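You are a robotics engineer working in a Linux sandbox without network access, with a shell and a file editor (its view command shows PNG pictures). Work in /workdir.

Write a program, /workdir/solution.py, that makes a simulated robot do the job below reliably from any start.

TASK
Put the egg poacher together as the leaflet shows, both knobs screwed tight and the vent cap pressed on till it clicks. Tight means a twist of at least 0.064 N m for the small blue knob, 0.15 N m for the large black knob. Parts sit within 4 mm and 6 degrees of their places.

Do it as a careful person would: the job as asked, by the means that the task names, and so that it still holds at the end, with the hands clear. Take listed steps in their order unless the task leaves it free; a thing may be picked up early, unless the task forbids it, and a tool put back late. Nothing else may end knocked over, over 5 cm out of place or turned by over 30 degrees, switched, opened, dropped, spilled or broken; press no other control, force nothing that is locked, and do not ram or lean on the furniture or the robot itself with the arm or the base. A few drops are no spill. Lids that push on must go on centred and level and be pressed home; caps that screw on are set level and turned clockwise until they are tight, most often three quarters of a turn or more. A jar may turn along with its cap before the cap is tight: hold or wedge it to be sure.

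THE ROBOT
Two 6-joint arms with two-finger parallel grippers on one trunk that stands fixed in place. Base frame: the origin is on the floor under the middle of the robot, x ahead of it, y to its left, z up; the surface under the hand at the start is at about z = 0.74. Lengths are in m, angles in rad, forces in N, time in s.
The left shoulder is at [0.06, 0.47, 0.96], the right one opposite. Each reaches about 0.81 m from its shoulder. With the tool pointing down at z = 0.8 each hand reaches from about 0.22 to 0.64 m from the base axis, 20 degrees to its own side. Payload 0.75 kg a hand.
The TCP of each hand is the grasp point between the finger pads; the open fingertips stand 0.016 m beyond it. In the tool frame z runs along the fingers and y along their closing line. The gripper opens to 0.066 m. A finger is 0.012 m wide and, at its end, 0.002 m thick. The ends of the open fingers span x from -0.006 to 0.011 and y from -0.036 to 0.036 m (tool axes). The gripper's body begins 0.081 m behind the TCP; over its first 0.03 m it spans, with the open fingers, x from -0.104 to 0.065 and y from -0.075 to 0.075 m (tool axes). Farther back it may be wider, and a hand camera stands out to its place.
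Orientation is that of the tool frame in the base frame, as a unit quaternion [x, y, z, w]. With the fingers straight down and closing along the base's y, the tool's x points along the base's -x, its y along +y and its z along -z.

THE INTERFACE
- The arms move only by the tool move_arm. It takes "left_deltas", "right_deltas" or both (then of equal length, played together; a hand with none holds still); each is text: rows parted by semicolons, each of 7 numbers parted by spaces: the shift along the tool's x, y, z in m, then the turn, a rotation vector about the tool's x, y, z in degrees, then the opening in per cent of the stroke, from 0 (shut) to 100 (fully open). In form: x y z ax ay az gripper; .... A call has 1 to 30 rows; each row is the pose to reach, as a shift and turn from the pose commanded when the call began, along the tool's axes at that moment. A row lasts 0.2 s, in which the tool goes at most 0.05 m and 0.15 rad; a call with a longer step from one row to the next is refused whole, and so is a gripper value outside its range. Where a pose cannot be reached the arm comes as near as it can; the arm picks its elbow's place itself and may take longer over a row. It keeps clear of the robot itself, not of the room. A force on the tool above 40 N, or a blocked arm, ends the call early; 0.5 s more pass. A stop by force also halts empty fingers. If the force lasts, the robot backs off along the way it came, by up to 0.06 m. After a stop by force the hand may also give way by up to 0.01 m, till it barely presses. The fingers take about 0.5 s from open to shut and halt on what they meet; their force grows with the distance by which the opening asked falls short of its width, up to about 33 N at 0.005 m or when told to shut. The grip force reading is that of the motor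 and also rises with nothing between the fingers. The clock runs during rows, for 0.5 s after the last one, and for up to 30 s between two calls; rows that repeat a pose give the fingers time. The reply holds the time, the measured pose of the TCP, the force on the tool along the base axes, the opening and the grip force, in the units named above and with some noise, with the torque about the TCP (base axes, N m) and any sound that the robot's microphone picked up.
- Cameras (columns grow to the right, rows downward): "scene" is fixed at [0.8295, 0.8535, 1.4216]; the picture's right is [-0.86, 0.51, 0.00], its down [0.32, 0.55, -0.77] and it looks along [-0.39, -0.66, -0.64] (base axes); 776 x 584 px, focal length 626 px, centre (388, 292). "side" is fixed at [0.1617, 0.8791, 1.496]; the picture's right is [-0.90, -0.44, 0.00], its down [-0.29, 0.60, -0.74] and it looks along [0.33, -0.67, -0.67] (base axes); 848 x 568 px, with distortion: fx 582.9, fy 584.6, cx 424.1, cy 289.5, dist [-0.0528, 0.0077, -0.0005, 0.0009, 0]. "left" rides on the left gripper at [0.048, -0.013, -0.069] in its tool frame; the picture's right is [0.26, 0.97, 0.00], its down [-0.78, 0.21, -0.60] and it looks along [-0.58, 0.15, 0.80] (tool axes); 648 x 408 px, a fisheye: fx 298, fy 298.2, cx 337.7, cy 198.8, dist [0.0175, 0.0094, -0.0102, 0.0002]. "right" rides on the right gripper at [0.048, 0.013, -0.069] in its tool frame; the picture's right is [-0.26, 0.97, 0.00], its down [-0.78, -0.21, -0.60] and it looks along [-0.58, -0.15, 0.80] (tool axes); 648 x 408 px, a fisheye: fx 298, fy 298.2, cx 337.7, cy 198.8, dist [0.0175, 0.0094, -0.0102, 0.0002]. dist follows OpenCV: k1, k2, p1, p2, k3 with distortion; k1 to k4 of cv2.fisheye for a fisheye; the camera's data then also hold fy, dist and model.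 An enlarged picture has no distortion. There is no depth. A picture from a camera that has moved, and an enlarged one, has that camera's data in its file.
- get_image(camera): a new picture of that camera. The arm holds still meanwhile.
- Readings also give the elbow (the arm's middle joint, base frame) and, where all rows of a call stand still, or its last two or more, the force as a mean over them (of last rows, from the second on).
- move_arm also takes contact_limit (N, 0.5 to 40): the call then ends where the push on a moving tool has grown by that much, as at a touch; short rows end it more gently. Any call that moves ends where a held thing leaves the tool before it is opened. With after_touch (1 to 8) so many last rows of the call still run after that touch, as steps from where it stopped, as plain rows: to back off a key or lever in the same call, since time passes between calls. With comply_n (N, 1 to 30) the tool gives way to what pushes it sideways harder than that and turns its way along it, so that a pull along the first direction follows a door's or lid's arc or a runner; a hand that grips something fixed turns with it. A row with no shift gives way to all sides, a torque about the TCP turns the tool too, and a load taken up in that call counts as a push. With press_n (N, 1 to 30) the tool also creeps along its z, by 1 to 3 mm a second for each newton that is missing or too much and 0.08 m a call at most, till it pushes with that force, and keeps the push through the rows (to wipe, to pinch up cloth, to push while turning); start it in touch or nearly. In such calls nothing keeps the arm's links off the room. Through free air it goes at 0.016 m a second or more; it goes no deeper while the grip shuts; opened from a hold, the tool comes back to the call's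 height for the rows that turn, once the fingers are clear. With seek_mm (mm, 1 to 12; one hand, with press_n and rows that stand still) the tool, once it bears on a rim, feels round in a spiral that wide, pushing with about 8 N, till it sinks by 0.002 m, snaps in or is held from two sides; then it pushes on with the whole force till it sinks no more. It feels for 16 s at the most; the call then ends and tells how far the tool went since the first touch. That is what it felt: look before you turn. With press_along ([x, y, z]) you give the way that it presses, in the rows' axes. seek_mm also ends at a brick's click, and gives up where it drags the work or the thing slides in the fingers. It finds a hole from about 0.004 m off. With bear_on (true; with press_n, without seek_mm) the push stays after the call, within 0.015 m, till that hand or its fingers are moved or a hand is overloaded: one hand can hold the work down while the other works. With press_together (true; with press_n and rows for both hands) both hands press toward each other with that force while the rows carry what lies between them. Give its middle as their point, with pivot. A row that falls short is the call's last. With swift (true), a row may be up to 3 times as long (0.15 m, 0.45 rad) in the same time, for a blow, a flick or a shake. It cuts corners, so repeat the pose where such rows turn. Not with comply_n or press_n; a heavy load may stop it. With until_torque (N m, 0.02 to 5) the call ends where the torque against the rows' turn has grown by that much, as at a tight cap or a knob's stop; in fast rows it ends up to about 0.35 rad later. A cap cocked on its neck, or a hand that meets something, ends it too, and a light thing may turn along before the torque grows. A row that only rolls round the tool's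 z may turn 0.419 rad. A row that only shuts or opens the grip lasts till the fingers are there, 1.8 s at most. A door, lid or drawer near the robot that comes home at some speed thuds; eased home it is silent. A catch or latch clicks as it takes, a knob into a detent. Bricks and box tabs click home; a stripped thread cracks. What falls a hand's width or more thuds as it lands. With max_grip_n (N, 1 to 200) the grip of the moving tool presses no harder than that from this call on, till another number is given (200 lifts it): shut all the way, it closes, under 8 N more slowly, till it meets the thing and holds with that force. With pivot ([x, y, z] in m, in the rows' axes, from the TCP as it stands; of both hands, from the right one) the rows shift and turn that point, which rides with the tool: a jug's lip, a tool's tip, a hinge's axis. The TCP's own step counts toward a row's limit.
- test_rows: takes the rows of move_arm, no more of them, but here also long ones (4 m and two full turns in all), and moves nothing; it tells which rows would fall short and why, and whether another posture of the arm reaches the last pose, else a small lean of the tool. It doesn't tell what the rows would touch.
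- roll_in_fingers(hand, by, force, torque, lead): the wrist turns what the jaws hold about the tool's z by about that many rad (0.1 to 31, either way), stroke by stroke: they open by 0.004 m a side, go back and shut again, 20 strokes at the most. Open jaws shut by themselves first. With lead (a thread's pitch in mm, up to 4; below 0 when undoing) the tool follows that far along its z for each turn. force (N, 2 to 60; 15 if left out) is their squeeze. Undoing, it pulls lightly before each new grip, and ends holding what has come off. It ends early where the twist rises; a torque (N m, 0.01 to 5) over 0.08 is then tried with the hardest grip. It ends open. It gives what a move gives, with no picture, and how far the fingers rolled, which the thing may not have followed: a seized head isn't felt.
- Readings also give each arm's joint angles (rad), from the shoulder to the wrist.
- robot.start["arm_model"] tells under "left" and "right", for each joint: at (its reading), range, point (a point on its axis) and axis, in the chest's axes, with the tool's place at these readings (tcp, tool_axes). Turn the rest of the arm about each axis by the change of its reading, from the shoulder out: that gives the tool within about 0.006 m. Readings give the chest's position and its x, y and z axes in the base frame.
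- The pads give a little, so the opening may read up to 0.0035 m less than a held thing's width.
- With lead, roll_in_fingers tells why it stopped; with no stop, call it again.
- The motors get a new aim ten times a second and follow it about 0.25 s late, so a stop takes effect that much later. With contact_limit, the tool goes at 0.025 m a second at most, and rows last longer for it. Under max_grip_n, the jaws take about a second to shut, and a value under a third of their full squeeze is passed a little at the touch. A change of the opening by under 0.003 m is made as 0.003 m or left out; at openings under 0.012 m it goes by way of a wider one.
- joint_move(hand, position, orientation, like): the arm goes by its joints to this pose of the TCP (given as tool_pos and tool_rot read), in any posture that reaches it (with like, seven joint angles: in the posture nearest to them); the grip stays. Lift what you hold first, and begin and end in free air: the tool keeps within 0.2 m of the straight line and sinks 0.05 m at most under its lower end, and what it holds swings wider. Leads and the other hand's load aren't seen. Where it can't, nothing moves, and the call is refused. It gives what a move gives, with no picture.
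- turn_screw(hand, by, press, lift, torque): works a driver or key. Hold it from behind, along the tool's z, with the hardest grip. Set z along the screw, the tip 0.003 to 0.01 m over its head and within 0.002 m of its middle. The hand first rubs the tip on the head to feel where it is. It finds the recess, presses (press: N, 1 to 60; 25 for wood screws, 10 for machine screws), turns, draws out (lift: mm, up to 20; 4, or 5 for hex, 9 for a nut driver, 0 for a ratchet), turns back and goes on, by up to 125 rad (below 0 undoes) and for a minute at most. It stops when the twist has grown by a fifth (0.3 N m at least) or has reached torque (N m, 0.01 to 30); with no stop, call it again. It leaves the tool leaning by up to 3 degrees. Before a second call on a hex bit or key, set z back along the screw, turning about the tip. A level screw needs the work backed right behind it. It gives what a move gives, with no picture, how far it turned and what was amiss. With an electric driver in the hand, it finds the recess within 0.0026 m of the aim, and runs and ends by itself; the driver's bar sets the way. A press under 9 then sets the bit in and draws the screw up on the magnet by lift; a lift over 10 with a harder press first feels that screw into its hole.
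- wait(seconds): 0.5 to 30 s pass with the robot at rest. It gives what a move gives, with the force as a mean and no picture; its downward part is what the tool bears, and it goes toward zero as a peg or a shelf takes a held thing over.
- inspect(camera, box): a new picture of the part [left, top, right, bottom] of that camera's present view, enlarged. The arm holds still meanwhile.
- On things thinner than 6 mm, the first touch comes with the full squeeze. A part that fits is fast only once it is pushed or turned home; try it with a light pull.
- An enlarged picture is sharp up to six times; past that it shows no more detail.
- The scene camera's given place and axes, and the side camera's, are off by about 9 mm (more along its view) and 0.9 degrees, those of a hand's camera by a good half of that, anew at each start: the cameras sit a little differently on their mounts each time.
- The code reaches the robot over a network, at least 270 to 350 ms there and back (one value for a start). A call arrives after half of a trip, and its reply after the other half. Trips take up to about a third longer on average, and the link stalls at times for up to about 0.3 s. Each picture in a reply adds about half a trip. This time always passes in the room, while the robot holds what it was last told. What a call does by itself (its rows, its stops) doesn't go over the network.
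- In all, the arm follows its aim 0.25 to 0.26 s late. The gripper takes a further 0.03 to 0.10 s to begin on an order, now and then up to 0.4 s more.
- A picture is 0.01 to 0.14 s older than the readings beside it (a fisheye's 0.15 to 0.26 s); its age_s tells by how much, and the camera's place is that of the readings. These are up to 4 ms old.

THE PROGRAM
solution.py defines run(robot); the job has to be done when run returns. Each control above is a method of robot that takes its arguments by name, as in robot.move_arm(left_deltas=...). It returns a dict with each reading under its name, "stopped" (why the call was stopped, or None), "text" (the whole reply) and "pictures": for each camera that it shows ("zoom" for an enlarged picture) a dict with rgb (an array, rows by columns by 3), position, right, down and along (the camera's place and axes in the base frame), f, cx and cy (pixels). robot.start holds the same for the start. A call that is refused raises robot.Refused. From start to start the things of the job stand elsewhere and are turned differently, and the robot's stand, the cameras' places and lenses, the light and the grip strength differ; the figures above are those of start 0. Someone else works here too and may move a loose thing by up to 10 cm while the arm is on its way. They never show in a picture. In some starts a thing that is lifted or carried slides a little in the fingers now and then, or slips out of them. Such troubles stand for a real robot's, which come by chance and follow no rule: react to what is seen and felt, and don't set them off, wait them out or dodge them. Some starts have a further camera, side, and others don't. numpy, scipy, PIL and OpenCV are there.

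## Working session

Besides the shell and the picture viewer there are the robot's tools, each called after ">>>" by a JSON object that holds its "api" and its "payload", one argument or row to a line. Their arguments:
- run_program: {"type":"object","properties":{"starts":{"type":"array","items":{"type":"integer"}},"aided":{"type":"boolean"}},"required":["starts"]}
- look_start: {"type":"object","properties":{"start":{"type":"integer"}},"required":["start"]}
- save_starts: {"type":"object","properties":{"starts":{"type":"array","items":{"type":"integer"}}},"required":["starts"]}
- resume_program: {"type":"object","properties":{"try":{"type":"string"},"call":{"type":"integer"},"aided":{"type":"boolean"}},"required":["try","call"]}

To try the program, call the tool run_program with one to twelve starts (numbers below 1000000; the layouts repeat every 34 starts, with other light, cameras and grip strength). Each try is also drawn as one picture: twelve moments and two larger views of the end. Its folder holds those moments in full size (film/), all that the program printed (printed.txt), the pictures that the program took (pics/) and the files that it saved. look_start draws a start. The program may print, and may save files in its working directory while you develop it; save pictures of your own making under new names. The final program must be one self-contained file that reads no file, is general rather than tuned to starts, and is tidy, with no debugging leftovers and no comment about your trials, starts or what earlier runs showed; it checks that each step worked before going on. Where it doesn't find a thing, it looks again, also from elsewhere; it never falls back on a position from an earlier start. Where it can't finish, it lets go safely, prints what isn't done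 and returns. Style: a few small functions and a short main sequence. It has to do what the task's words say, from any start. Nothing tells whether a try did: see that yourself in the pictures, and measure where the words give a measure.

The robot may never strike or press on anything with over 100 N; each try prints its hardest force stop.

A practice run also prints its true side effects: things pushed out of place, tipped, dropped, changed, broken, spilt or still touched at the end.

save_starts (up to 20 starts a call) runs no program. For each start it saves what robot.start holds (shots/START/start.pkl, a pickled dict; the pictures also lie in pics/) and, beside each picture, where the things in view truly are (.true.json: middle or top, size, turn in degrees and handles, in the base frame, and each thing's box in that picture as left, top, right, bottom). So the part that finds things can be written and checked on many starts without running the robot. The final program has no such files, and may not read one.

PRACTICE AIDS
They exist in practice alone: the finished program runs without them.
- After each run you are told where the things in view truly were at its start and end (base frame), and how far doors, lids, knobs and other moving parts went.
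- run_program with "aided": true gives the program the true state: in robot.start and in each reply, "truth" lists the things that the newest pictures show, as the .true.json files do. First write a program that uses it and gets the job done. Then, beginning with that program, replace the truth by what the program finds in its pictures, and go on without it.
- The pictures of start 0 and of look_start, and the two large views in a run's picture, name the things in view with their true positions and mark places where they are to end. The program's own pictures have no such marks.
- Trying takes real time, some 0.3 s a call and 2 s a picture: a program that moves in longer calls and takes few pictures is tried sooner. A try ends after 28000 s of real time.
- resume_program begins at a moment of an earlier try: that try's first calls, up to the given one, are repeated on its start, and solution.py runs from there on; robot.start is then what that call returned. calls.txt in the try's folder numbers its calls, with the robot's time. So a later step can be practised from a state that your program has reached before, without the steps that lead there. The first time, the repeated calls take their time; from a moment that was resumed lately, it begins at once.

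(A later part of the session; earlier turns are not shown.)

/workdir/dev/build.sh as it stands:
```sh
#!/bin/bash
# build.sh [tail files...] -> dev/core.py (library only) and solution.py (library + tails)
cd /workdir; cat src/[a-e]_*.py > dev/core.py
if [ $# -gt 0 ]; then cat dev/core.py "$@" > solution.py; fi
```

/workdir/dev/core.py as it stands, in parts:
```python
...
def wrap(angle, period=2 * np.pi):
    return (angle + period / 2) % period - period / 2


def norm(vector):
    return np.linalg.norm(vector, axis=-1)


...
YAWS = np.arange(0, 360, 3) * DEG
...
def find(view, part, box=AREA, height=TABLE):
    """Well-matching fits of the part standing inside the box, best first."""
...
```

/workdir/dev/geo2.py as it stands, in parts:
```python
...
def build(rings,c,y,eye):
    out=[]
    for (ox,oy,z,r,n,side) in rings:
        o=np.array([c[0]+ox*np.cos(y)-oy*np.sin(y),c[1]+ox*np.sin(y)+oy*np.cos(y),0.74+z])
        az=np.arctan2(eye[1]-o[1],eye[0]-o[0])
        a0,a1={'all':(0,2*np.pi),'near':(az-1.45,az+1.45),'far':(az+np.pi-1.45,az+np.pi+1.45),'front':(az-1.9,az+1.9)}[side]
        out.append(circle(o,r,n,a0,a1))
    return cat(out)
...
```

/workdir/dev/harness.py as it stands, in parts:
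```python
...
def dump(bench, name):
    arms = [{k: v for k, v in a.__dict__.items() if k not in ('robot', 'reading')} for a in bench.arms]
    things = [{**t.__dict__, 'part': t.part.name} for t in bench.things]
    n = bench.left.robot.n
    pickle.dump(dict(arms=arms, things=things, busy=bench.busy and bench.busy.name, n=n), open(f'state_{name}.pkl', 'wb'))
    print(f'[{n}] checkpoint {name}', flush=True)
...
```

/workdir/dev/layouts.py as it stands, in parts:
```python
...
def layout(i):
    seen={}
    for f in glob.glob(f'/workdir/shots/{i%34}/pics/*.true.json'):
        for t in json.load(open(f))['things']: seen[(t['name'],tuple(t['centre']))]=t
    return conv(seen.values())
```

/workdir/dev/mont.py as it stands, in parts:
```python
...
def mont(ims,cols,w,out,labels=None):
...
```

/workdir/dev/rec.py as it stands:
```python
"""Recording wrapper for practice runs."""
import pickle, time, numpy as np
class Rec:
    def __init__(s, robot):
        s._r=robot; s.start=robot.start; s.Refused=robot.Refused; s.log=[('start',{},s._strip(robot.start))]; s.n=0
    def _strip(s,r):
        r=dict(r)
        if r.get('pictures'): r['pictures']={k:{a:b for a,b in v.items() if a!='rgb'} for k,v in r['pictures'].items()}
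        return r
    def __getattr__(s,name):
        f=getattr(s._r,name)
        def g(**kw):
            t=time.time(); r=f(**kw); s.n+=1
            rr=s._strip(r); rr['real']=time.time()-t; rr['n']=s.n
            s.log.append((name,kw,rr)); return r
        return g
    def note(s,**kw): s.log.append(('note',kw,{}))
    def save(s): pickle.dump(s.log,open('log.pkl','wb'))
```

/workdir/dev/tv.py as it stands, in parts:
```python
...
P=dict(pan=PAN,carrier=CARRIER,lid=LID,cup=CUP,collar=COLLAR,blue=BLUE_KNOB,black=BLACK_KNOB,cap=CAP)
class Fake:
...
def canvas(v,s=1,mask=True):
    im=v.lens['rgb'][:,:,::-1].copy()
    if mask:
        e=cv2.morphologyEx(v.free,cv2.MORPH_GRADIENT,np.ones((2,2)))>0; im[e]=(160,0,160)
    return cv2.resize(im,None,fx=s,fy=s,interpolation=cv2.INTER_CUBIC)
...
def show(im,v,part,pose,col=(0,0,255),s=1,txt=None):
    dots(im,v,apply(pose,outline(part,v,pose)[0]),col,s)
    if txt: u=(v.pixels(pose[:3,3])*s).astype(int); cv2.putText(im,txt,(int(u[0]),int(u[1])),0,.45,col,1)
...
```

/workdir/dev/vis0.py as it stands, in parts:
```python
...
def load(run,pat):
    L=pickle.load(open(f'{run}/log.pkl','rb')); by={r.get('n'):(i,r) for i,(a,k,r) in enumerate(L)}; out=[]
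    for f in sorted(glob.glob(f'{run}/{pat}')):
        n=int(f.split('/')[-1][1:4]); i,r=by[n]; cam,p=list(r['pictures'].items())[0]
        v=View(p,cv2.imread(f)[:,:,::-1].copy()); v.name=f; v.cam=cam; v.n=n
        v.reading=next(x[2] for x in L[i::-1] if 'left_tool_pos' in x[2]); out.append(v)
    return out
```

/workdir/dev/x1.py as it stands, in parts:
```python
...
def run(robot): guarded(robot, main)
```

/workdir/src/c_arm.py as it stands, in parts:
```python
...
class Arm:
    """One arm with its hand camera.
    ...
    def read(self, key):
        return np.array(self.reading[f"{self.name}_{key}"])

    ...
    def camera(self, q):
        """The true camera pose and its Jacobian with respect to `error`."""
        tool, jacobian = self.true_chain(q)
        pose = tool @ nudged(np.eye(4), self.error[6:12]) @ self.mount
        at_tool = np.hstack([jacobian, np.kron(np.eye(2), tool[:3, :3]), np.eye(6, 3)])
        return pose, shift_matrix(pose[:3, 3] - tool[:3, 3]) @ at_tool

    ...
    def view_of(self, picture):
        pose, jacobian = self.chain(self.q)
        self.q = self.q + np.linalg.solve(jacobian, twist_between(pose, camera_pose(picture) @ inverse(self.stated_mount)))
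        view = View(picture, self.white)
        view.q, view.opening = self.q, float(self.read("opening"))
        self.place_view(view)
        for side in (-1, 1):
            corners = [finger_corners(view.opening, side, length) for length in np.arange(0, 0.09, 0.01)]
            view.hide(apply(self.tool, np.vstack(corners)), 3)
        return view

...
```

>>> {"api": "run_program", "payload": {
  "starts": [0,1,3,5,10,14,17,21,23,27,30,33],
  "aided": true
}}

```text
start 0: the program ran to its end; ended at 46 s after 29 calls; force stops 0; side effects: none; picture: runs/009_start0/film.png
truly, at the start (base frame, m): poacher pan middle [0.562, -0.054, 0.771], turned -44.0 degrees; cup carrier middle [0.522, 0.284, 0.751], turned -72.0 degrees; yellow poaching cup middle [0.301, 0.448, 0.764], turned -86.0 degrees; yellow poaching cup middle [0.438, 0.561, 0.764], turned -35.0 degrees; yellow poaching cup middle [0.598, 0.499, 0.764], turned 111.0 degrees; yellow poaching cup middle [0.662, 0.208, 0.764], turned 161.0 degrees; glass poacher lid middle [0.524, -0.227, 0.771], turned -130.0 degrees; black heat collar middle [0.298, -0.385, 0.744], turned -69.0 degrees; small blue knob middle [0.301, 0.312, 0.75], turned -117.0 degrees; large black knob middle [0.569, -0.46, 0.754], turned -161.0 degrees; red vent cap middle [0.736, -0.286, 0.748], turned 10.0 degrees
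truly, at the end (base frame, m): poacher pan middle [0.562, -0.054, 0.771], turned -44.0 degrees; cup carrier middle [0.522, 0.284, 0.751], turned -72.0 degrees; yellow poaching cup middle [0.301, 0.448, 0.764], turned -86.0 degrees; yellow poaching cup middle [0.438, 0.561, 0.764], turned -35.0 degrees; yellow poaching cup middle [0.598, 0.499, 0.764], turned 111.0 degrees; yellow poaching cup middle [0.662, 0.208, 0.764], turned 161.0 degrees; glass poacher lid middle [0.524, -0.227, 0.771], turned -130.0 degrees; black heat collar middle [0.298, -0.385, 0.744], turned -69.0 degrees; small blue knob middle [0.301, 0.312, 0.75], turned -117.0 degrees; large black knob middle [0.569, -0.46, 0.754], turned -161.0 degrees; red vent cap middle [0.736, -0.286, 0.748], turned 10.0 degrees
left True right True [29] left 7 [ 0.6  0.2 -0.3 -2.5 -0.8 -0.5]
[29] right 8 [ 0.5  0.2 -0.2 -2.  -0.3 -2.1]
[29] checkpoint survey
real 284

start 1: the program ran to its end; ended at 46 s after 29 calls; force stops 0; side effects: none; picture: runs/009_start1/film.png
truly, at the start (base frame, m): poacher pan middle [0.563, 0.017, 0.771], turned -29.0 degrees; cup carrier middle [0.515, 0.325, 0.751], turned -70.0 degrees; yellow poaching cup middle [0.342, 0.52, 0.764], turned 135.0 degrees; yellow poaching cup middle [0.477, 0.523, 0.764], turned -89.0 degrees; yellow poaching cup middle [0.711, 0.501, 0.764], turned 69.0 degrees; yellow poaching cup middle [0.667, 0.248, 0.764], turned 171.0 degrees; glass poacher lid middle [0.528, -0.149, 0.771], turned -116.0 degrees; black heat collar middle [0.644, -0.373, 0.744], turned 91.0 degrees; small blue knob middle [0.265, 0.126, 0.75], turned 83.0 degrees; large black knob middle [0.423, -0.411, 0.754], turned 35.0 degrees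; red vent cap middle [0.581, -0.392, 0.748], turned -122.0 degrees
truly, at the end (base frame, m): poacher pan middle [0.563, 0.017, 0.771], turned -29.0 degrees; cup carrier middle [0.515, 0.325, 0.751], turned -70.0 degrees; yellow poaching cup middle [0.342, 0.52, 0.764], turned 135.0 degrees; yellow poaching cup middle [0.477, 0.523, 0.764], turned -89.0 degrees; yellow poaching cup middle [0.711, 0.501, 0.764], turned 69.0 degrees; yellow poaching cup middle [0.667, 0.248, 0.764], turned 171.0 degrees; glass poacher lid middle [0.528, -0.149, 0.771], turned -116.0 degrees; black heat collar middle [0.644, -0.373, 0.744], turned 91.0 degrees; small blue knob middle [0.265, 0.126, 0.75], turned 83.0 degrees; large black knob middle [0.423, -0.411, 0.754], turned 35.0 degrees; red vent cap middle [0.581, -0.392, 0.748], turned -122.0 degrees
left True right True [29] left 8 [-0.5  0.   0.   2.   0.3  0.1]
[29] right 11 [-0.3  0.  -0.4  1.3 -1.  -0.2]
[29] checkpoint survey
real 282

start 3: the program ran to its end; ended at 47 s after 29 calls; force stops 0; side effects: none; picture: runs/009_start3/film.png
truly, at the start (base frame, m): poacher pan middle [0.578, -0.059, 0.771], turned -34.0 degrees; cup carrier middle [0.546, 0.246, 0.751], turned -83.0 degrees; yellow poaching cup middle [0.309, 0.193, 0.764], turned 80.0 degrees; yellow poaching cup middle [0.442, 0.453, 0.764], turned 82.0 degrees; yellow poaching cup middle [0.575, 0.445, 0.764], turned 29.0 degrees; yellow poaching cup middle [0.645, 0.115, 0.764], turned 180.0 degrees; glass poacher lid middle [0.52, -0.27, 0.771], turned -130.0 degrees; black heat collar middle [0.312, -0.454, 0.744], turned 41.0 degrees; small blue knob middle [0.322, 0.087, 0.75], turned 133.0 degrees; large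 black knob middle [0.533, -0.479, 0.754], turned -85.0 degrees; red vent cap middle [0.694, -0.465, 0.748], turned -124.0 degrees
truly, at the end (base frame, m): poacher pan middle [0.578, -0.059, 0.771], turned -34.0 degrees; cup carrier middle [0.546, 0.246, 0.751], turned -83.0 degrees; yellow poaching cup middle [0.309, 0.193, 0.764], turned 80.0 degrees; yellow poaching cup middle [0.442, 0.453, 0.764], turned 82.0 degrees; yellow poaching cup middle [0.575, 0.445, 0.764], turned 29.0 degrees; yellow poaching cup middle [0.645, 0.115, 0.764], turned 180.0 degrees; glass poacher lid middle [0.52, -0.27, 0.771], turned -130.0 degrees; black heat collar middle [0.312, -0.454, 0.744], turned 41.0 degrees; small blue knob middle [0.322, 0.087, 0.75], turned 133.0 degrees; large black knob middle [0.533, -0.479, 0.754], turned -85.0 degrees; red vent cap middle [0.694, -0.465, 0.748], turned -124.0 degrees
left True right True [29] left 8 [ 0.7  0.2 -0.  -2.7  1.9 -0.3]
[29] right 10 [-0.4  0.2 -0.5  1.4 -0.7 -2.1]
[29] checkpoint survey
real 353

start 5: the program ran to its end; ended at 47 s after 29 calls; force stops 0; side effects: none; picture: runs/009_start5/film.png
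truly, at the start (base frame, m): poacher pan middle [0.578, -0.16, 0.771], turned -34.0 degrees; cup carrier middle [0.484, 0.108, 0.751], turned -89.0 degrees; yellow poaching cup middle [0.402, 0.352, 0.764], turned 149.0 degrees; yellow poaching cup middle [0.522, 0.325, 0.764], turned -120.0 degrees; yellow poaching cup middle [0.696, 0.339, 0.764], turned -68.0 degrees; yellow poaching cup middle [0.641, 0.065, 0.764], turned -172.0 degrees; glass poacher lid middle [0.517, -0.405, 0.771], turned -140.0 degrees; black heat collar middle [0.303, -0.25, 0.744], turned 174.0 degrees; small blue knob middle [0.266, 0.169, 0.75], turned 92.0 degrees; large black knob middle [0.507, -0.598, 0.754], turned 91.0 degrees; red vent cap middle [0.711, -0.41, 0.748], turned -82.0 degrees
truly, at the end (base frame, m): poacher pan middle [0.578, -0.16, 0.771], turned -34.0 degrees; cup carrier middle [0.484, 0.108, 0.751], turned -89.0 degrees; yellow poaching cup middle [0.402, 0.352, 0.764], turned 149.0 degrees; yellow poaching cup middle [0.522, 0.325, 0.764], turned -120.0 degrees; yellow poaching cup middle [0.696, 0.339, 0.764], turned -68.0 degrees; yellow poaching cup middle [0.641, 0.065, 0.764], turned -172.0 degrees; glass poacher lid middle [0.517, -0.405, 0.771], turned -140.0 degrees; black heat collar middle [0.303, -0.25, 0.744], turned 174.0 degrees; small blue knob middle [0.266, 0.169, 0.75], turned 92.0 degrees; large black knob middle [0.507, -0.598, 0.754], turned 91.0 degrees; red vent cap middle [0.711, -0.41, 0.748], turned -82.0 degrees
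left True right True [29] left 5 [-0.2  0.1  0.   0.9  0.6 -0.2]
[29] right 13 [-0.3 -0.  -0.3  1.1 -0.5  1.1]
[29] checkpoint survey
real 355

start 10: the program ran to its end; ended at 45 s after 29 calls; force stops 0; side effects: none; picture: runs/009_start10/film.png
truly, at the start (base frame, m): poacher pan middle [0.369, -0.007, 0.771], turned -99.0 degrees; cup carrier middle [0.515, 0.325, 0.751], turned -70.0 degrees; yellow poaching cup middle [0.322, 0.437, 0.764], turned 179.0 degrees; yellow poaching cup middle [0.31, 0.268, 0.764], turned -140.0 degrees; yellow poaching cup middle [0.514, 0.555, 0.764], turned 24.0 degrees; yellow poaching cup middle [0.563, -0.005, 0.764], turned -22.0 degrees; glass poacher lid middle [0.658, -0.251, 0.771], turned -23.0 degrees; black heat collar middle [0.365, -0.398, 0.744], turned 130.0 degrees; small blue knob middle [0.587, 0.115, 0.75], turned -36.0 degrees; large black knob middle [0.31, -0.248, 0.754], turned 67.0 degrees; red vent cap middle [0.493, -0.356, 0.748], turned -161.0 degrees; egg poacher leaflet middle [0.791, 0.289, 0.873], turned -86.0 degrees
truly, at the end (base frame, m): poacher pan middle [0.369, -0.007, 0.771], turned -99.0 degrees; cup carrier middle [0.515, 0.325, 0.751], turned -70.0 degrees; yellow poaching cup middle [0.322, 0.437, 0.764], turned 179.0 degrees; yellow poaching cup middle [0.31, 0.268, 0.764], turned -140.0 degrees; yellow poaching cup middle [0.514, 0.555, 0.764], turned 24.0 degrees; yellow poaching cup middle [0.563, -0.005, 0.764], turned -22.0 degrees; glass poacher lid middle [0.658, -0.251, 0.771], turned -23.0 degrees; black heat collar middle [0.365, -0.398, 0.744], turned 130.0 degrees; small blue knob middle [0.587, 0.115, 0.75], turned -36.0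 degrees; large black knob middle [0.31, -0.248, 0.754], turned 67.0 degrees; red vent cap middle [0.493, -0.356, 0.748], turned -161.0 degrees
left True right True [29] left 7 [ 0.4  0.2 -0.1 -1.5 -1.1  1.2]
[29] right 7 [-0.1  0.1 -0.4  0.5 -1.4  2.6]
[29] checkpoint survey
real 350

start 14: the program ran to its end; ended at 44 s after 29 calls; force stops 0; side effects: none; picture: runs/009_start14/film.png
truly, at the start (base frame, m): poacher pan middle [0.578, -0.16, 0.771], turned -34.0 degrees; cup carrier middle [0.374, 0.192, 0.751], turned -180.0 degrees; yellow poaching cup middle [0.303, 0.368, 0.764], turned 41.0 degrees; yellow poaching cup middle [0.429, 0.354, 0.764], turned -76.0 degrees; yellow poaching cup middle [0.57, 0.395, 0.764], turned 144.0 degrees; yellow poaching cup middle [0.578, 0.072, 0.764], turned 154.0 degrees; glass poacher lid middle [0.584, -0.35, 0.771], turned -110.0 degrees; black heat collar middle [0.231, -0.209, 0.744], turned 10.0 degrees; small blue knob middle [0.614, 0.19, 0.75], turned -24.0 degrees; large black knob middle [0.392, -0.566, 0.754], turned -53.0 degrees; red vent cap middle [0.589, -0.509, 0.748], turned 87.0 degrees
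truly, at the end (base frame, m): poacher pan middle [0.578, -0.16, 0.771], turned -34.0 degrees; cup carrier middle [0.374, 0.192, 0.751], turned -180.0 degrees; yellow poaching cup middle [0.303, 0.368, 0.764], turned 41.0 degrees; yellow poaching cup middle [0.429, 0.354, 0.764], turned -76.0 degrees; yellow poaching cup middle [0.57, 0.395, 0.764], turned 144.0 degrees; yellow poaching cup middle [0.578, 0.072, 0.764], turned 154.0 degrees; glass poacher lid middle [0.584, -0.35, 0.771], turned -110.0 degrees; black heat collar middle [0.231, -0.209, 0.744], turned 10.0 degrees; small blue knob middle [0.614, 0.19, 0.75], turned -24.0 degrees; large black knob middle [0.392, -0.566, 0.754], turned -53.0 degrees; red vent cap middle [0.589, -0.509, 0.748], turned 87.0 degrees
left True right True [29] left 5 [ 0.3  0.6 -0.7 -1.2  0.2  2. ]
[29] right 11 [ 0.2 -0.  -0.1 -0.8  0.1  2.4]
[29] checkpoint survey
real 273

start 17: the program ran to its end; ended at 47 s after 29 calls; force stops 0; side effects: none; picture: runs/009_start17/film.png
truly, at the start (base frame, m): poacher pan middle [0.59, -0.033, 0.771], turned -39.0 degrees; cup carrier middle [0.565, 0.275, 0.751], turned -70.0 degrees; yellow poaching cup middle [0.295, 0.451, 0.764], turned -160.0 degrees; yellow poaching cup middle [0.628, 0.544, 0.764], turned -34.0 degrees; yellow poaching cup middle [0.749, 0.464, 0.764], turned 171.0 degrees; yellow poaching cup middle [0.72, 0.179, 0.764], turned -177.0 degrees; glass poacher lid middle [0.483, -0.224, 0.771], turned -121.0 degrees; black heat collar middle [0.442, -0.446, 0.744], turned -101.0 degrees; small blue knob middle [0.284, 0.153, 0.75], turned -108.0 degrees; large black knob middle [0.702, -0.327, 0.754], turned 118.0 degrees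; red vent cap middle [0.601, -0.447, 0.748], turned 61.0 degrees
truly, at the end (base frame, m): poacher pan middle [0.59, -0.033, 0.771], turned -39.0 degrees; cup carrier middle [0.565, 0.275, 0.751], turned -70.0 degrees; yellow poaching cup middle [0.295, 0.451, 0.764], turned -160.0 degrees; yellow poaching cup middle [0.628, 0.544, 0.764], turned -34.0 degrees; yellow poaching cup middle [0.749, 0.464, 0.764], turned 171.0 degrees; yellow poaching cup middle [0.72, 0.179, 0.764], turned -177.0 degrees; glass poacher lid middle [0.483, -0.224, 0.771], turned -121.0 degrees; black heat collar middle [0.442, -0.446, 0.744], turned -101.0 degrees; small blue knob middle [0.284, 0.153, 0.75], turned -108.0 degrees; large black knob middle [0.702, -0.327, 0.754], turned 118.0 degrees; red vent cap middle [0.601, -0.447, 0.748], turned 61.0 degrees
left True right True [29] left 11 [-0.2  0.  -0.   1.  -0.4  0.3]
[29] right 9 [ 0.4  0.3 -0.5 -1.6 -0.1  0.2]
[29] checkpoint survey
real 350

start 21: the program ran to its end; ended at 44 s after 29 calls; force stops 0; side effects: none; picture: runs/009_start21/film.png
truly, at the start (base frame, m): poacher pan middle [0.56, -0.276, 0.771], turned -32.0 degrees; cup carrier middle [0.515, 0.025, 0.751], turned -70.0 degrees; yellow poaching cup middle [0.323, 0.124, 0.764], turned -179.0 degrees; yellow poaching cup middle [0.459, 0.294, 0.764], turned -124.0 degrees; yellow poaching cup middle [0.728, 0.255, 0.764], turned -90.0 degrees; yellow poaching cup middle [0.665, -0.068, 0.764], turned -176.0 degrees; glass poacher lid middle [0.522, -0.445, 0.771], turned -150.0 degrees; black heat collar middle [0.387, -0.654, 0.744], turned -82.0 degrees; small blue knob middle [0.394, 0.182, 0.75], turned 86.0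 degrees; large black knob middle [0.704, -0.697, 0.754], turned -36.0 degrees; red vent cap middle [0.257, -0.423, 0.748], turned -136.0 degrees
truly, at the end (base frame, m): poacher pan middle [0.56, -0.276, 0.771], turned -32.0 degrees; cup carrier middle [0.515, 0.025, 0.751], turned -70.0 degrees; yellow poaching cup middle [0.323, 0.124, 0.764], turned -179.0 degrees; yellow poaching cup middle [0.459, 0.294, 0.764], turned -124.0 degrees; yellow poaching cup middle [0.728, 0.255, 0.764], turned -90.0 degrees; yellow poaching cup middle [0.665, -0.068, 0.764], turned -176.0 degrees; glass poacher lid middle [0.522, -0.445, 0.771], turned -150.0 degrees; black heat collar middle [0.387, -0.654, 0.744], turned -82.0 degrees; small blue knob middle [0.394, 0.182, 0.75], turned 86.0 degrees; large black knob middle [0.704, -0.697, 0.754], turned -36.0 degrees; red vent cap middle [0.257, -0.423, 0.748], turned -136.0 degrees
left True right True [29] left 6 [ 0.2  0.1  0.3 -1.   1.8 -1.9]
[29] right 14 [-0.   0.1 -0.2  0.1 -1.1 -1.7]
[29] checkpoint survey
real 324

start 23: the program ran to its end; ended at 46 s after 29 calls; force stops 0; side effects: none; picture: runs/009_start23/film.png
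truly, at the start (base frame, m): poacher pan middle [0.628, -0.227, 0.771], turned -40.0 degrees; cup carrier middle [0.574, 0.076, 0.751], turned -73.0 degrees; yellow poaching cup middle [0.45, 0.303, 0.764], turned -77.0 degrees; yellow poaching cup middle [0.291, -0.028, 0.764], turned 4.0 degrees; yellow poaching cup middle [0.33, 0.134, 0.764], turned -42.0 degrees; yellow poaching cup middle [0.675, 0.28, 0.764], turned -100.0 degrees; glass poacher lid middle [0.657, -0.425, 0.771], turned -141.0 degrees; black heat collar middle [0.557, -0.661, 0.744], turned 124.0 degrees; small blue knob middle [0.33, -0.163, 0.75], turned 152.0 degrees; large black knob middle [0.702, -0.615, 0.754], turned 31.0 degrees; red vent cap middle [0.38, -0.505, 0.748], turned -9.0 degrees
truly, at the end (base frame, m): poacher pan middle [0.628, -0.227, 0.771], turned -40.0 degrees; cup carrier middle [0.574, 0.076, 0.751], turned -73.0 degrees; yellow poaching cup middle [0.45, 0.303, 0.764], turned -77.0 degrees; yellow poaching cup middle [0.291, -0.028, 0.764], turned 4.0 degrees; yellow poaching cup middle [0.33, 0.134, 0.764], turned -42.0 degrees; yellow poaching cup middle [0.675, 0.28, 0.764], turned -100.0 degrees; glass poacher lid middle [0.657, -0.425, 0.771], turned -141.0 degrees; black heat collar middle [0.557, -0.661, 0.744], turned 124.0 degrees; small blue knob middle [0.33, -0.163, 0.75], turned 152.0 degrees; large black knob middle [0.702, -0.615, 0.754], turned 31.0 degrees; red vent cap middle [0.38, -0.505, 0.748], turned -9.0 degrees
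left True right True [29] left 6 [ 0.5 -0.   0.3 -1.8  0.9 -1.2]
[29] right 14 [-0.2  0.1 -0.3  0.8 -0.7 -4.2]
[29] checkpoint survey
real 266

start 27: the program ran to its end; ended at 45 s after 29 calls; force stops 0; side effects: none; picture: runs/009_start27/film.png
truly, at the start (base frame, m): poacher pan middle [0.578, -0.19, 0.771], turned -27.0 degrees; cup carrier middle [0.509, 0.127, 0.751], turned -70.0 degrees; yellow poaching cup middle [0.303, 0.022, 0.764], turned -76.0 degrees; yellow poaching cup middle [0.441, 0.37, 0.764], turned -40.0 degrees; yellow poaching cup middle [0.619, 0.358, 0.764], turned 45.0 degrees; yellow poaching cup middle [0.652, 0.037, 0.764], turned 176.0 degrees; glass poacher lid middle [0.483, -0.364, 0.771], turned -122.0 degrees; black heat collar middle [0.426, -0.562, 0.744], turned 139.0 degrees; small blue knob middle [0.307, -0.164, 0.75], turned -26.0 degrees; large black knob middle [0.762, -0.51, 0.754], turned -164.0 degrees; red vent cap middle [0.684, -0.405, 0.748], turned -75.0 degrees
truly, at the end (base frame, m): poacher pan middle [0.578, -0.19, 0.771], turned -27.0 degrees; cup carrier middle [0.509, 0.127, 0.751], turned -70.0 degrees; yellow poaching cup middle [0.303, 0.022, 0.764], turned -76.0 degrees; yellow poaching cup middle [0.441, 0.37, 0.764], turned -40.0 degrees; yellow poaching cup middle [0.619, 0.358, 0.764], turned 45.0 degrees; yellow poaching cup middle [0.652, 0.037, 0.764], turned 176.0 degrees; glass poacher lid middle [0.483, -0.364, 0.771], turned -122.0 degrees; black heat collar middle [0.426, -0.562, 0.744], turned 139.0 degrees; small blue knob middle [0.307, -0.164, 0.75], turned -26.0 degrees; large black knob middle [0.762, -0.51, 0.754], turned -164.0 degrees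; red vent cap middle [0.684, -0.405, 0.748], turned -75.0 degrees
left True right True [29] left 6 [ 0.7  0.5 -0.7 -2.6 -1.   1.7]
[29] right 11 [-0.6  0.2 -0.3  2.4  0.9 -0.3]
[29] checkpoint survey
real 336

start 30: the program ran to its end; ended at 47 s after 29 calls; force stops 0; side effects: none; picture: runs/009_start30/film.png
truly, at the start (base frame, m): poacher pan middle [0.578, -0.16, 0.771], turned -34.0 degrees; cup carrier middle [0.444, 0.15, 0.751], turned -60.0 degrees; yellow poaching cup middle [0.417, 0.424, 0.764], turned -120.0 degrees; yellow poaching cup middle [0.592, 0.393, 0.764], turned 94.0 degrees; yellow poaching cup middle [0.694, 0.337, 0.764], turned -176.0 degrees; yellow poaching cup middle [0.652, 0.032, 0.764], turned 174.0 degrees; glass poacher lid middle [0.543, -0.382, 0.771], turned -120.0 degrees; black heat collar middle [0.32, -0.196, 0.744], turned 57.0 degrees; small blue knob middle [0.315, -0.075, 0.75], turned -172.0 degrees; large black knob middle [0.65, -0.6, 0.754], turned 128.0 degrees; red vent cap middle [0.721, -0.419, 0.748], turned 45.0 degrees
truly, at the end (base frame, m): poacher pan middle [0.578, -0.16, 0.771], turned -34.0 degrees; cup carrier middle [0.444, 0.15, 0.751], turned -60.0 degrees; yellow poaching cup middle [0.417, 0.424, 0.764], turned -120.0 degrees; yellow poaching cup middle [0.592, 0.393, 0.764], turned 94.0 degrees; yellow poaching cup middle [0.694, 0.337, 0.764], turned -176.0 degrees; yellow poaching cup middle [0.652, 0.032, 0.764], turned 174.0 degrees; glass poacher lid middle [0.543, -0.382, 0.771], turned -120.0 degrees; black heat collar middle [0.32, -0.196, 0.744], turned 57.0 degrees; small blue knob middle [0.315, -0.075, 0.75], turned -172.0 degrees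; large black knob middle [0.65, -0.6, 0.754], turned 128.0 degrees; red vent cap middle [0.721, -0.419, 0.748], turned 45.0 degrees
left True right True [29] left 3 [-0.3 -0.3  0.2  1.4 -1.5 -2.3]
[29] right 11 [ 0.2  0.1 -0.4 -0.8 -3.2  0.3]
[29] checkpoint survey
real 356

start 33: the program ran to its end; ended at 45 s after 29 calls; force stops 0; side effects: none; picture: runs/009_start33/film.png
truly, at the start (base frame, m): poacher pan middle [0.554, -0.093, 0.771], turned -26.0 degrees; cup carrier middle [0.528, 0.231, 0.751], turned -71.0 degrees; yellow poaching cup middle [0.325, 0.437, 0.764], turned 56.0 degrees; yellow poaching cup middle [0.454, 0.487, 0.764], turned 111.0 degrees; yellow poaching cup middle [0.565, 0.392, 0.764], turned 165.0 degrees; yellow poaching cup middle [0.645, 0.115, 0.764], turned 180.0 degrees; glass poacher lid middle [0.551, -0.279, 0.771], turned -134.0 degrees; black heat collar middle [0.601, -0.487, 0.744], turned -102.0 degrees; small blue knob middle [0.311, 0.186, 0.75], turned 4.0 degrees; large black knob middle [0.273, -0.259, 0.754], turned -2.0 degrees; red vent cap middle [0.53, -0.457, 0.748], turned -76.0 degrees
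truly, at the end (base frame, m): poacher pan middle [0.554, -0.093, 0.771], turned -26.0 degrees; cup carrier middle [0.528, 0.231, 0.751], turned -71.0 degrees; yellow poaching cup middle [0.325, 0.437, 0.764], turned 56.0 degrees; yellow poaching cup middle [0.454, 0.487, 0.764], turned 111.0 degrees; yellow poaching cup middle [0.565, 0.392, 0.764], turned 165.0 degrees; yellow poaching cup middle [0.645, 0.115, 0.764], turned 180.0 degrees; glass poacher lid middle [0.551, -0.279, 0.771], turned -134.0 degrees; black heat collar middle [0.601, -0.487, 0.744], turned -102.0 degrees; small blue knob middle [0.311, 0.186, 0.75], turned 4.0 degrees; large black knob middle [0.273, -0.259, 0.754], turned -2.0 degrees; red vent cap middle [0.53, -0.457, 0.748], turned -76.0 degrees
left True right True [29] left 6 [ 0.9  0.2 -0.  -3.5 -0.4  0.2]
[29] right 7 [-0.5 -0.2  0.2  1.9 -0.3  1.1]
[29] checkpoint survey
real 323
```

```bash
cd /workdir
cat >> dev/tv.py <<'E'
def views(run,state=None,only=None):
    """yield (n, arm, view) of a harness run; calibration as at that time, or from state_<state>.pkl"""
    L=pickle.load(open(f'{run}/log.pkl','rb')); s=int(run.rstrip('/').split('start')[-1].split('_')[0])
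    r=Fake(s%34); 
    if 'arm_model' in L[0][2]:
        for h in('left','right'): L[0][2]['pictures'][h]['rgb']=r.start['pictures'][h]['rgb']
        r.start=L[0][2]
    A={h:Arm(r,h) for h in('left','right')}; S=state and pickle.load(open(state if '/' in state else f'{run}/state_{state}.pkl','rb'))
    for i,(name,k,rep) in enumerate(L):
        if name=='note' and 'view' in k and (only is None or k['view'] in only):
            a=A[k['arm']]; p=dict(L[i-1][2]['pictures'][a.name]); p['rgb']=cv2.imread(f"{run}/i{k['view']:04d}.png")[:,:,::-1].copy()
            a.error,a.error_spread,a.mount,a.white=k['error'],k['spread'],k['mount'],k['white']
            if S:
                d=[x for x in S['arms'] if x['name']==a.name][0]; a.error,a.error_spread=d['error'],d['error_spread']
            a.q=k['q']; a.reading={a.name+'_opening':k['opening']}
            v=a.view_of(p); v.truth=L[i-1][2].get('truth'); v.tool=a.tool
            yield k['view'],a,v
E
python3 - <<'E'
c=open('/workdir/src/c_arm.py').read()
c=c.replace("for length in np.arange(0, 0.09, 0.01)]","for length in (*np.arange(0, 0.09, 0.01), 0.11)]")
open('/workdir/src/c_arm.py','w').write(c)
E
bash dev/build.sh; export OMP_NUM_THREADS=1; cat > /tmp/t8.py <<'E'
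import sys; sys.path.insert(0,'/workdir/dev')
from tv import *
out={}
for s in map(int,sys.argv[2:]):
    R=[]; t=time.time()
    for n,a,v in views(f'runs/009_start{s}','survey'):
        for k,part in P.items():
            for f in find(v,part):
                votes=(tab_votes if k=='cup' else handle_votes)(v,f.pose) if k in('cup','pan') else 0
                R.append(dict(n=n,arm=a.name,k=k,xy=f.xy,z=f.pose[2,3],yaw=f.yaw,match=f.match,shown=f.shown,fill=f.fill,dist=norm(f.pose[:3,3]-v.camera[:3,3]),votes=votes))
    out[s]=R; print(s,len(R),'%.1fs'%(time.time()-t))
pickle.dump(out,open(sys.argv[1],'wb'))
E
python3 /tmp/t8.py /tmp/s1.pkl 0 1 3 5 10 14 & python3 /tmp/t8.py /tmp/s2.pkl 17 21 23 27 30 33; wait
cat > /tmp/t9.py <<'E'
import sys; sys.path.insert(0,'/workdir/dev')
from tv import *
D={**pickle.load(open('/tmp/s1.pkl','rb')),**pickle.load(open('/tmp/s2.pkl','rb'))}
for k in P:
    T=[];Fs=[]
    for s,R in D.items():
        R=[r for r in R if r['k']==k and r['shown']>.45 and r['fill']>.35]; lay=[x for x in layout(s) if x[0]==k]
        q=lambda r:r['match']**2*r['shown']
        for _,c,y in lay:
            near=[r for r in R if norm(r['xy']-c)<.025]; e=''
            if k in('cup','pan') and near: e='y%d'%np.degrees(wrap(YAWS[gaussian_filter1d(sum(r['votes']*r['match'] for r in near),1.5,mode='wrap').argmax()]-y))
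            T.append((round(sum(map(q,near)),2),len(near),s,e))
        F=[r for r in R if min(norm(r['xy']-x[1]) for x in lay)>.025]
        if F:
            r=max(F,key=lambda r:sum(q(o) for o in F if norm(o['xy']-r['xy'])<.025)); w=min(layout(s),key=lambda x:norm(x[1]-r['xy']))
            Fs.append((round(sum(q(o) for o in F if norm(o['xy']-r['xy'])<.025),2),s,'%.2f,%.2f'%tuple(r['xy']),w[0],int(1000*norm(w[1]-r['xy']))))
    print(k,'true',' '.join('%.2f/%d@%d%s'%t for t in sorted(T)[:48 if k=='cup' else 12]),'\n   false',[(float(f[0]),*f[1:]) for f in sorted(Fs)[-5:]])
E
python3 /tmp/t9.py
```

```text
0 246 7.0s
1 245 7.0s
3 269 7.6s
5 264 7.1s
10 254 8.3s
14 274 7.9s
17 256 7.3s
21 250 7.4s
23 275 7.9s
27 269 7.8s
30 263 7.7s
33 260 7.4s
pan true 1.70/3@10y-3 2.41/4@30y-4 2.44/5@23y-4 2.46/5@33y-3 2.72/5@27y0 2.74/6@21y0 2.83/7@3y-4 2.95/6@5y-1 2.95/7@1y-9 3.08/6@0y-6 3.22/6@14y-4 3.54/8@17y-140 
   false [(0.02, 23, '0.54,0.84', 'cup', 544), (0.02, 27, '0.64,-0.67', 'black', 202), (0.04, 5, '0.70,0.85', 'cup', 511), (0.05, 14, '0.74,0.56', 'cup', 235), (0.12, 30, '0.44,0.14', 'carrier', 9)]
carrier true 0.80/2@30 1.72/5@14 2.17/5@10 2.17/5@17 2.19/5@3 2.28/5@0 2.31/5@33 2.43/7@5 2.46/6@1 2.52/6@27 3.72/9@21 3.75/9@23 
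   false [(0.12, 0, '0.52,-0.01', 'pan', 9), (0.12, 3, '0.52,-0.02', 'pan', 4), (0.16, 21, '0.51,-0.24', 'pan', 10), (0.24, 10, '0.39,0.06', 'pan', 9), (0.44, 30, '0.43,0.13', 'carrier', 29)]
lid true 1.11/5@27 1.19/4@0 1.34/4@33 1.40/5@1 1.43/6@5 1.44/5@21 1.47/6@10 1.57/5@14 1.57/6@3 1.67/6@30 1.75/7@17 1.91/6@23 
   false [(0.0, 14, '0.28,0.40', 'cup', 39), (0.0, 17, '0.25,-0.52', 'collar', 206), (0.0, 33, '0.30,0.51', 'cup', 75), (0.01, 21, '0.62,-0.51', 'lid', 115), (0.03, 23, '0.68,-0.47', 'lid', 47)]
cup true 0.13/1@30y2 0.16/1@30y35 0.52/2@30y-6 0.89/2@10y-27 1.30/2@27y0 1.30/6@17y3 1.41/4@30y0 1.42/3@1y0 1.55/3@17y1 1.56/3@0y1 1.56/4@23y0 1.61/3@33y0 1.62/3@14y-2 1.66/3@10y0 1.78/4@27y-1 1.82/4@14y0 1.82/4@21y1 1.87/5@17y0 2.16/6@21y-3 2.24/5@1y0 2.26/6@0y0 2.27/5@3y0 2.29/6@1y3 2.29/6@23y1 2.30/6@17y-4 2.31/6@23y-4 2.34/6@5y4 2.35/5@3y0 2.43/6@33y2 2.47/6@10y0 2.49/6@27y0 2.59/6@0y3 2.63/6@5y-3 2.94/6@3y0 3.02/8@10y0 3.05/7@5y0 3.06/6@33y0 3.08/6@33y6 3.12/6@3y0 3.13/5@0y0 3.14/8@21y-3 3.21/8@27y1 3.32/5@21y-3 3.36/7@5y1 3.43/5@23y0 3.44/6@14y1 3.46/5@1y0 3.60/6@14y0 
   false [(0.07, 3, '0.75,-0.72', 'cap', 259), (0.07, 5, '0.72,-0.74', 'black', 255), (0.07, 17, '0.78,-0.64', 'cap', 260), (0.07, 21, '0.70,-0.85', 'black', 151), (0.73, 30, '0.71,0.29', 'cup', 44)]
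collar true 0.42/2@14 0.47/3@1 0.74/2@0 0.81/3@3 0.84/3@30 0.95/4@5 1.15/5@27 1.21/4@21 1.21/6@33 1.31/5@10 1.42/5@23 1.44/7@17 
   false [(0.08, 1, '0.41,-0.41', 'black', 13), (0.09, 21, '0.73,-0.73', 'black', 36), (0.1, 17, '0.72,-0.32', 'black', 13), (0.11, 14, '0.39,-0.58', 'black', 11), (0.17, 30, '0.68,-0.61', 'black', 30)]
blue true 0.30/2@1 0.42/2@5 0.46/3@0 0.59/4@33 0.61/3@17 0.81/5@10 0.84/2@30 0.86/4@3 0.86/4@21 0.91/4@14 0.96/3@27 1.63/5@23 
   false [(0.54, 30, '0.29,-0.10', 'blue', 31)]
black true 0.08/2@33 0.12/1@10 0.50/2@21 0.56/7@1 0.62/4@23 0.74/6@27 0.85/5@17 0.87/5@30 1.13/6@14 1.22/6@3 1.26/6@5 1.52/6@0 
   false [(0.26, 27, '0.42,-0.55', 'collar', 18), (0.32, 10, '0.37,-0.39', 'collar', 12), (0.46, 0, '0.30,-0.38', 'collar', 7), (0.52, 21, '0.39,-0.63', 'collar', 27), (0.86, 33, '0.59,-0.48', 'collar', 15)]
cap true 0.29/4@30 0.52/4@10 0.62/4@21 0.66/7@27 0.74/4@23 0.81/8@33 1.03/9@17 1.06/8@3 1.14/8@14 1.33/9@5 1.47/8@1 2.04/11@0 
   false [(0.08, 14, '0.18,0.53', 'cup', 205), (0.12, 21, '0.17,0.44', 'cup', 321), (0.15, 5, '0.18,0.53', 'cup', 288), (0.21, 27, '0.69,-0.43', 'cap', 27), (0.49, 30, '0.73,-0.62', 'black', 80)]/workdir/dev/core.py:331: RuntimeWarning: divide by zero encountered in divide
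  bright = np.clip(1.5 - norm(rgb - flange) / norm(flange) / 0.12, 0, 1)
/workdir/dev/core.py:331: RuntimeWarning: invalid value encountered in divide
  bright = np.clip(1.5 - norm(rgb - flange) / norm(flange) / 0.12, 0, 1)
/workdir/dev/core.py:331: RuntimeWarning: divide by zero encountered in divide
  bright = np.clip(1.5 - norm(rgb - flange) / norm(flange) / 0.12, 0, 1)
/workdir/dev/core.py:331: RuntimeWarning: invalid value encountered in divide
  bright = np.clip(1.5 - norm(rgb - flange) / norm(flange) / 0.12, 0, 1)
```

```bash
cd /workdir; export OMP_NUM_THREADS=1; cat > /tmp/t10.py <<'E'
import sys; sys.path.insert(0,'/workdir/dev')
from tv import *
ims=[]
for n,a,v in views('runs/009_start30'):
    if a.name!='left': break
    im=canvas(v)
    for k in('pan','carrier','lid'):
        for f in find(v,P[k])[:1]:
            if f.match>.25: show(im,v,P[k],f.pose,txt='%s %.2f %.2f %.2f'%(k,f.match,f.shown,f.fill))
    ims.append(im)
for s in(33,10):
  for n,a,v in views(f'runs/009_start{s}','survey',(17,19,23)):
    im=canvas(v)
    for k in('black','collar'):
        for f in find(v,P[k]):
            if f.match>.2: show(im,v,P[k],f.pose,txt='%s %.2f'%(k,f.match)if k=='black' else '          c%.2f'%f.match)
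    ims.append(im)
mont(ims[:5]+ims[7:11],3,648,'/tmp/a.png')
E
python3 /tmp/t10.py
```

```text
(no output)
```

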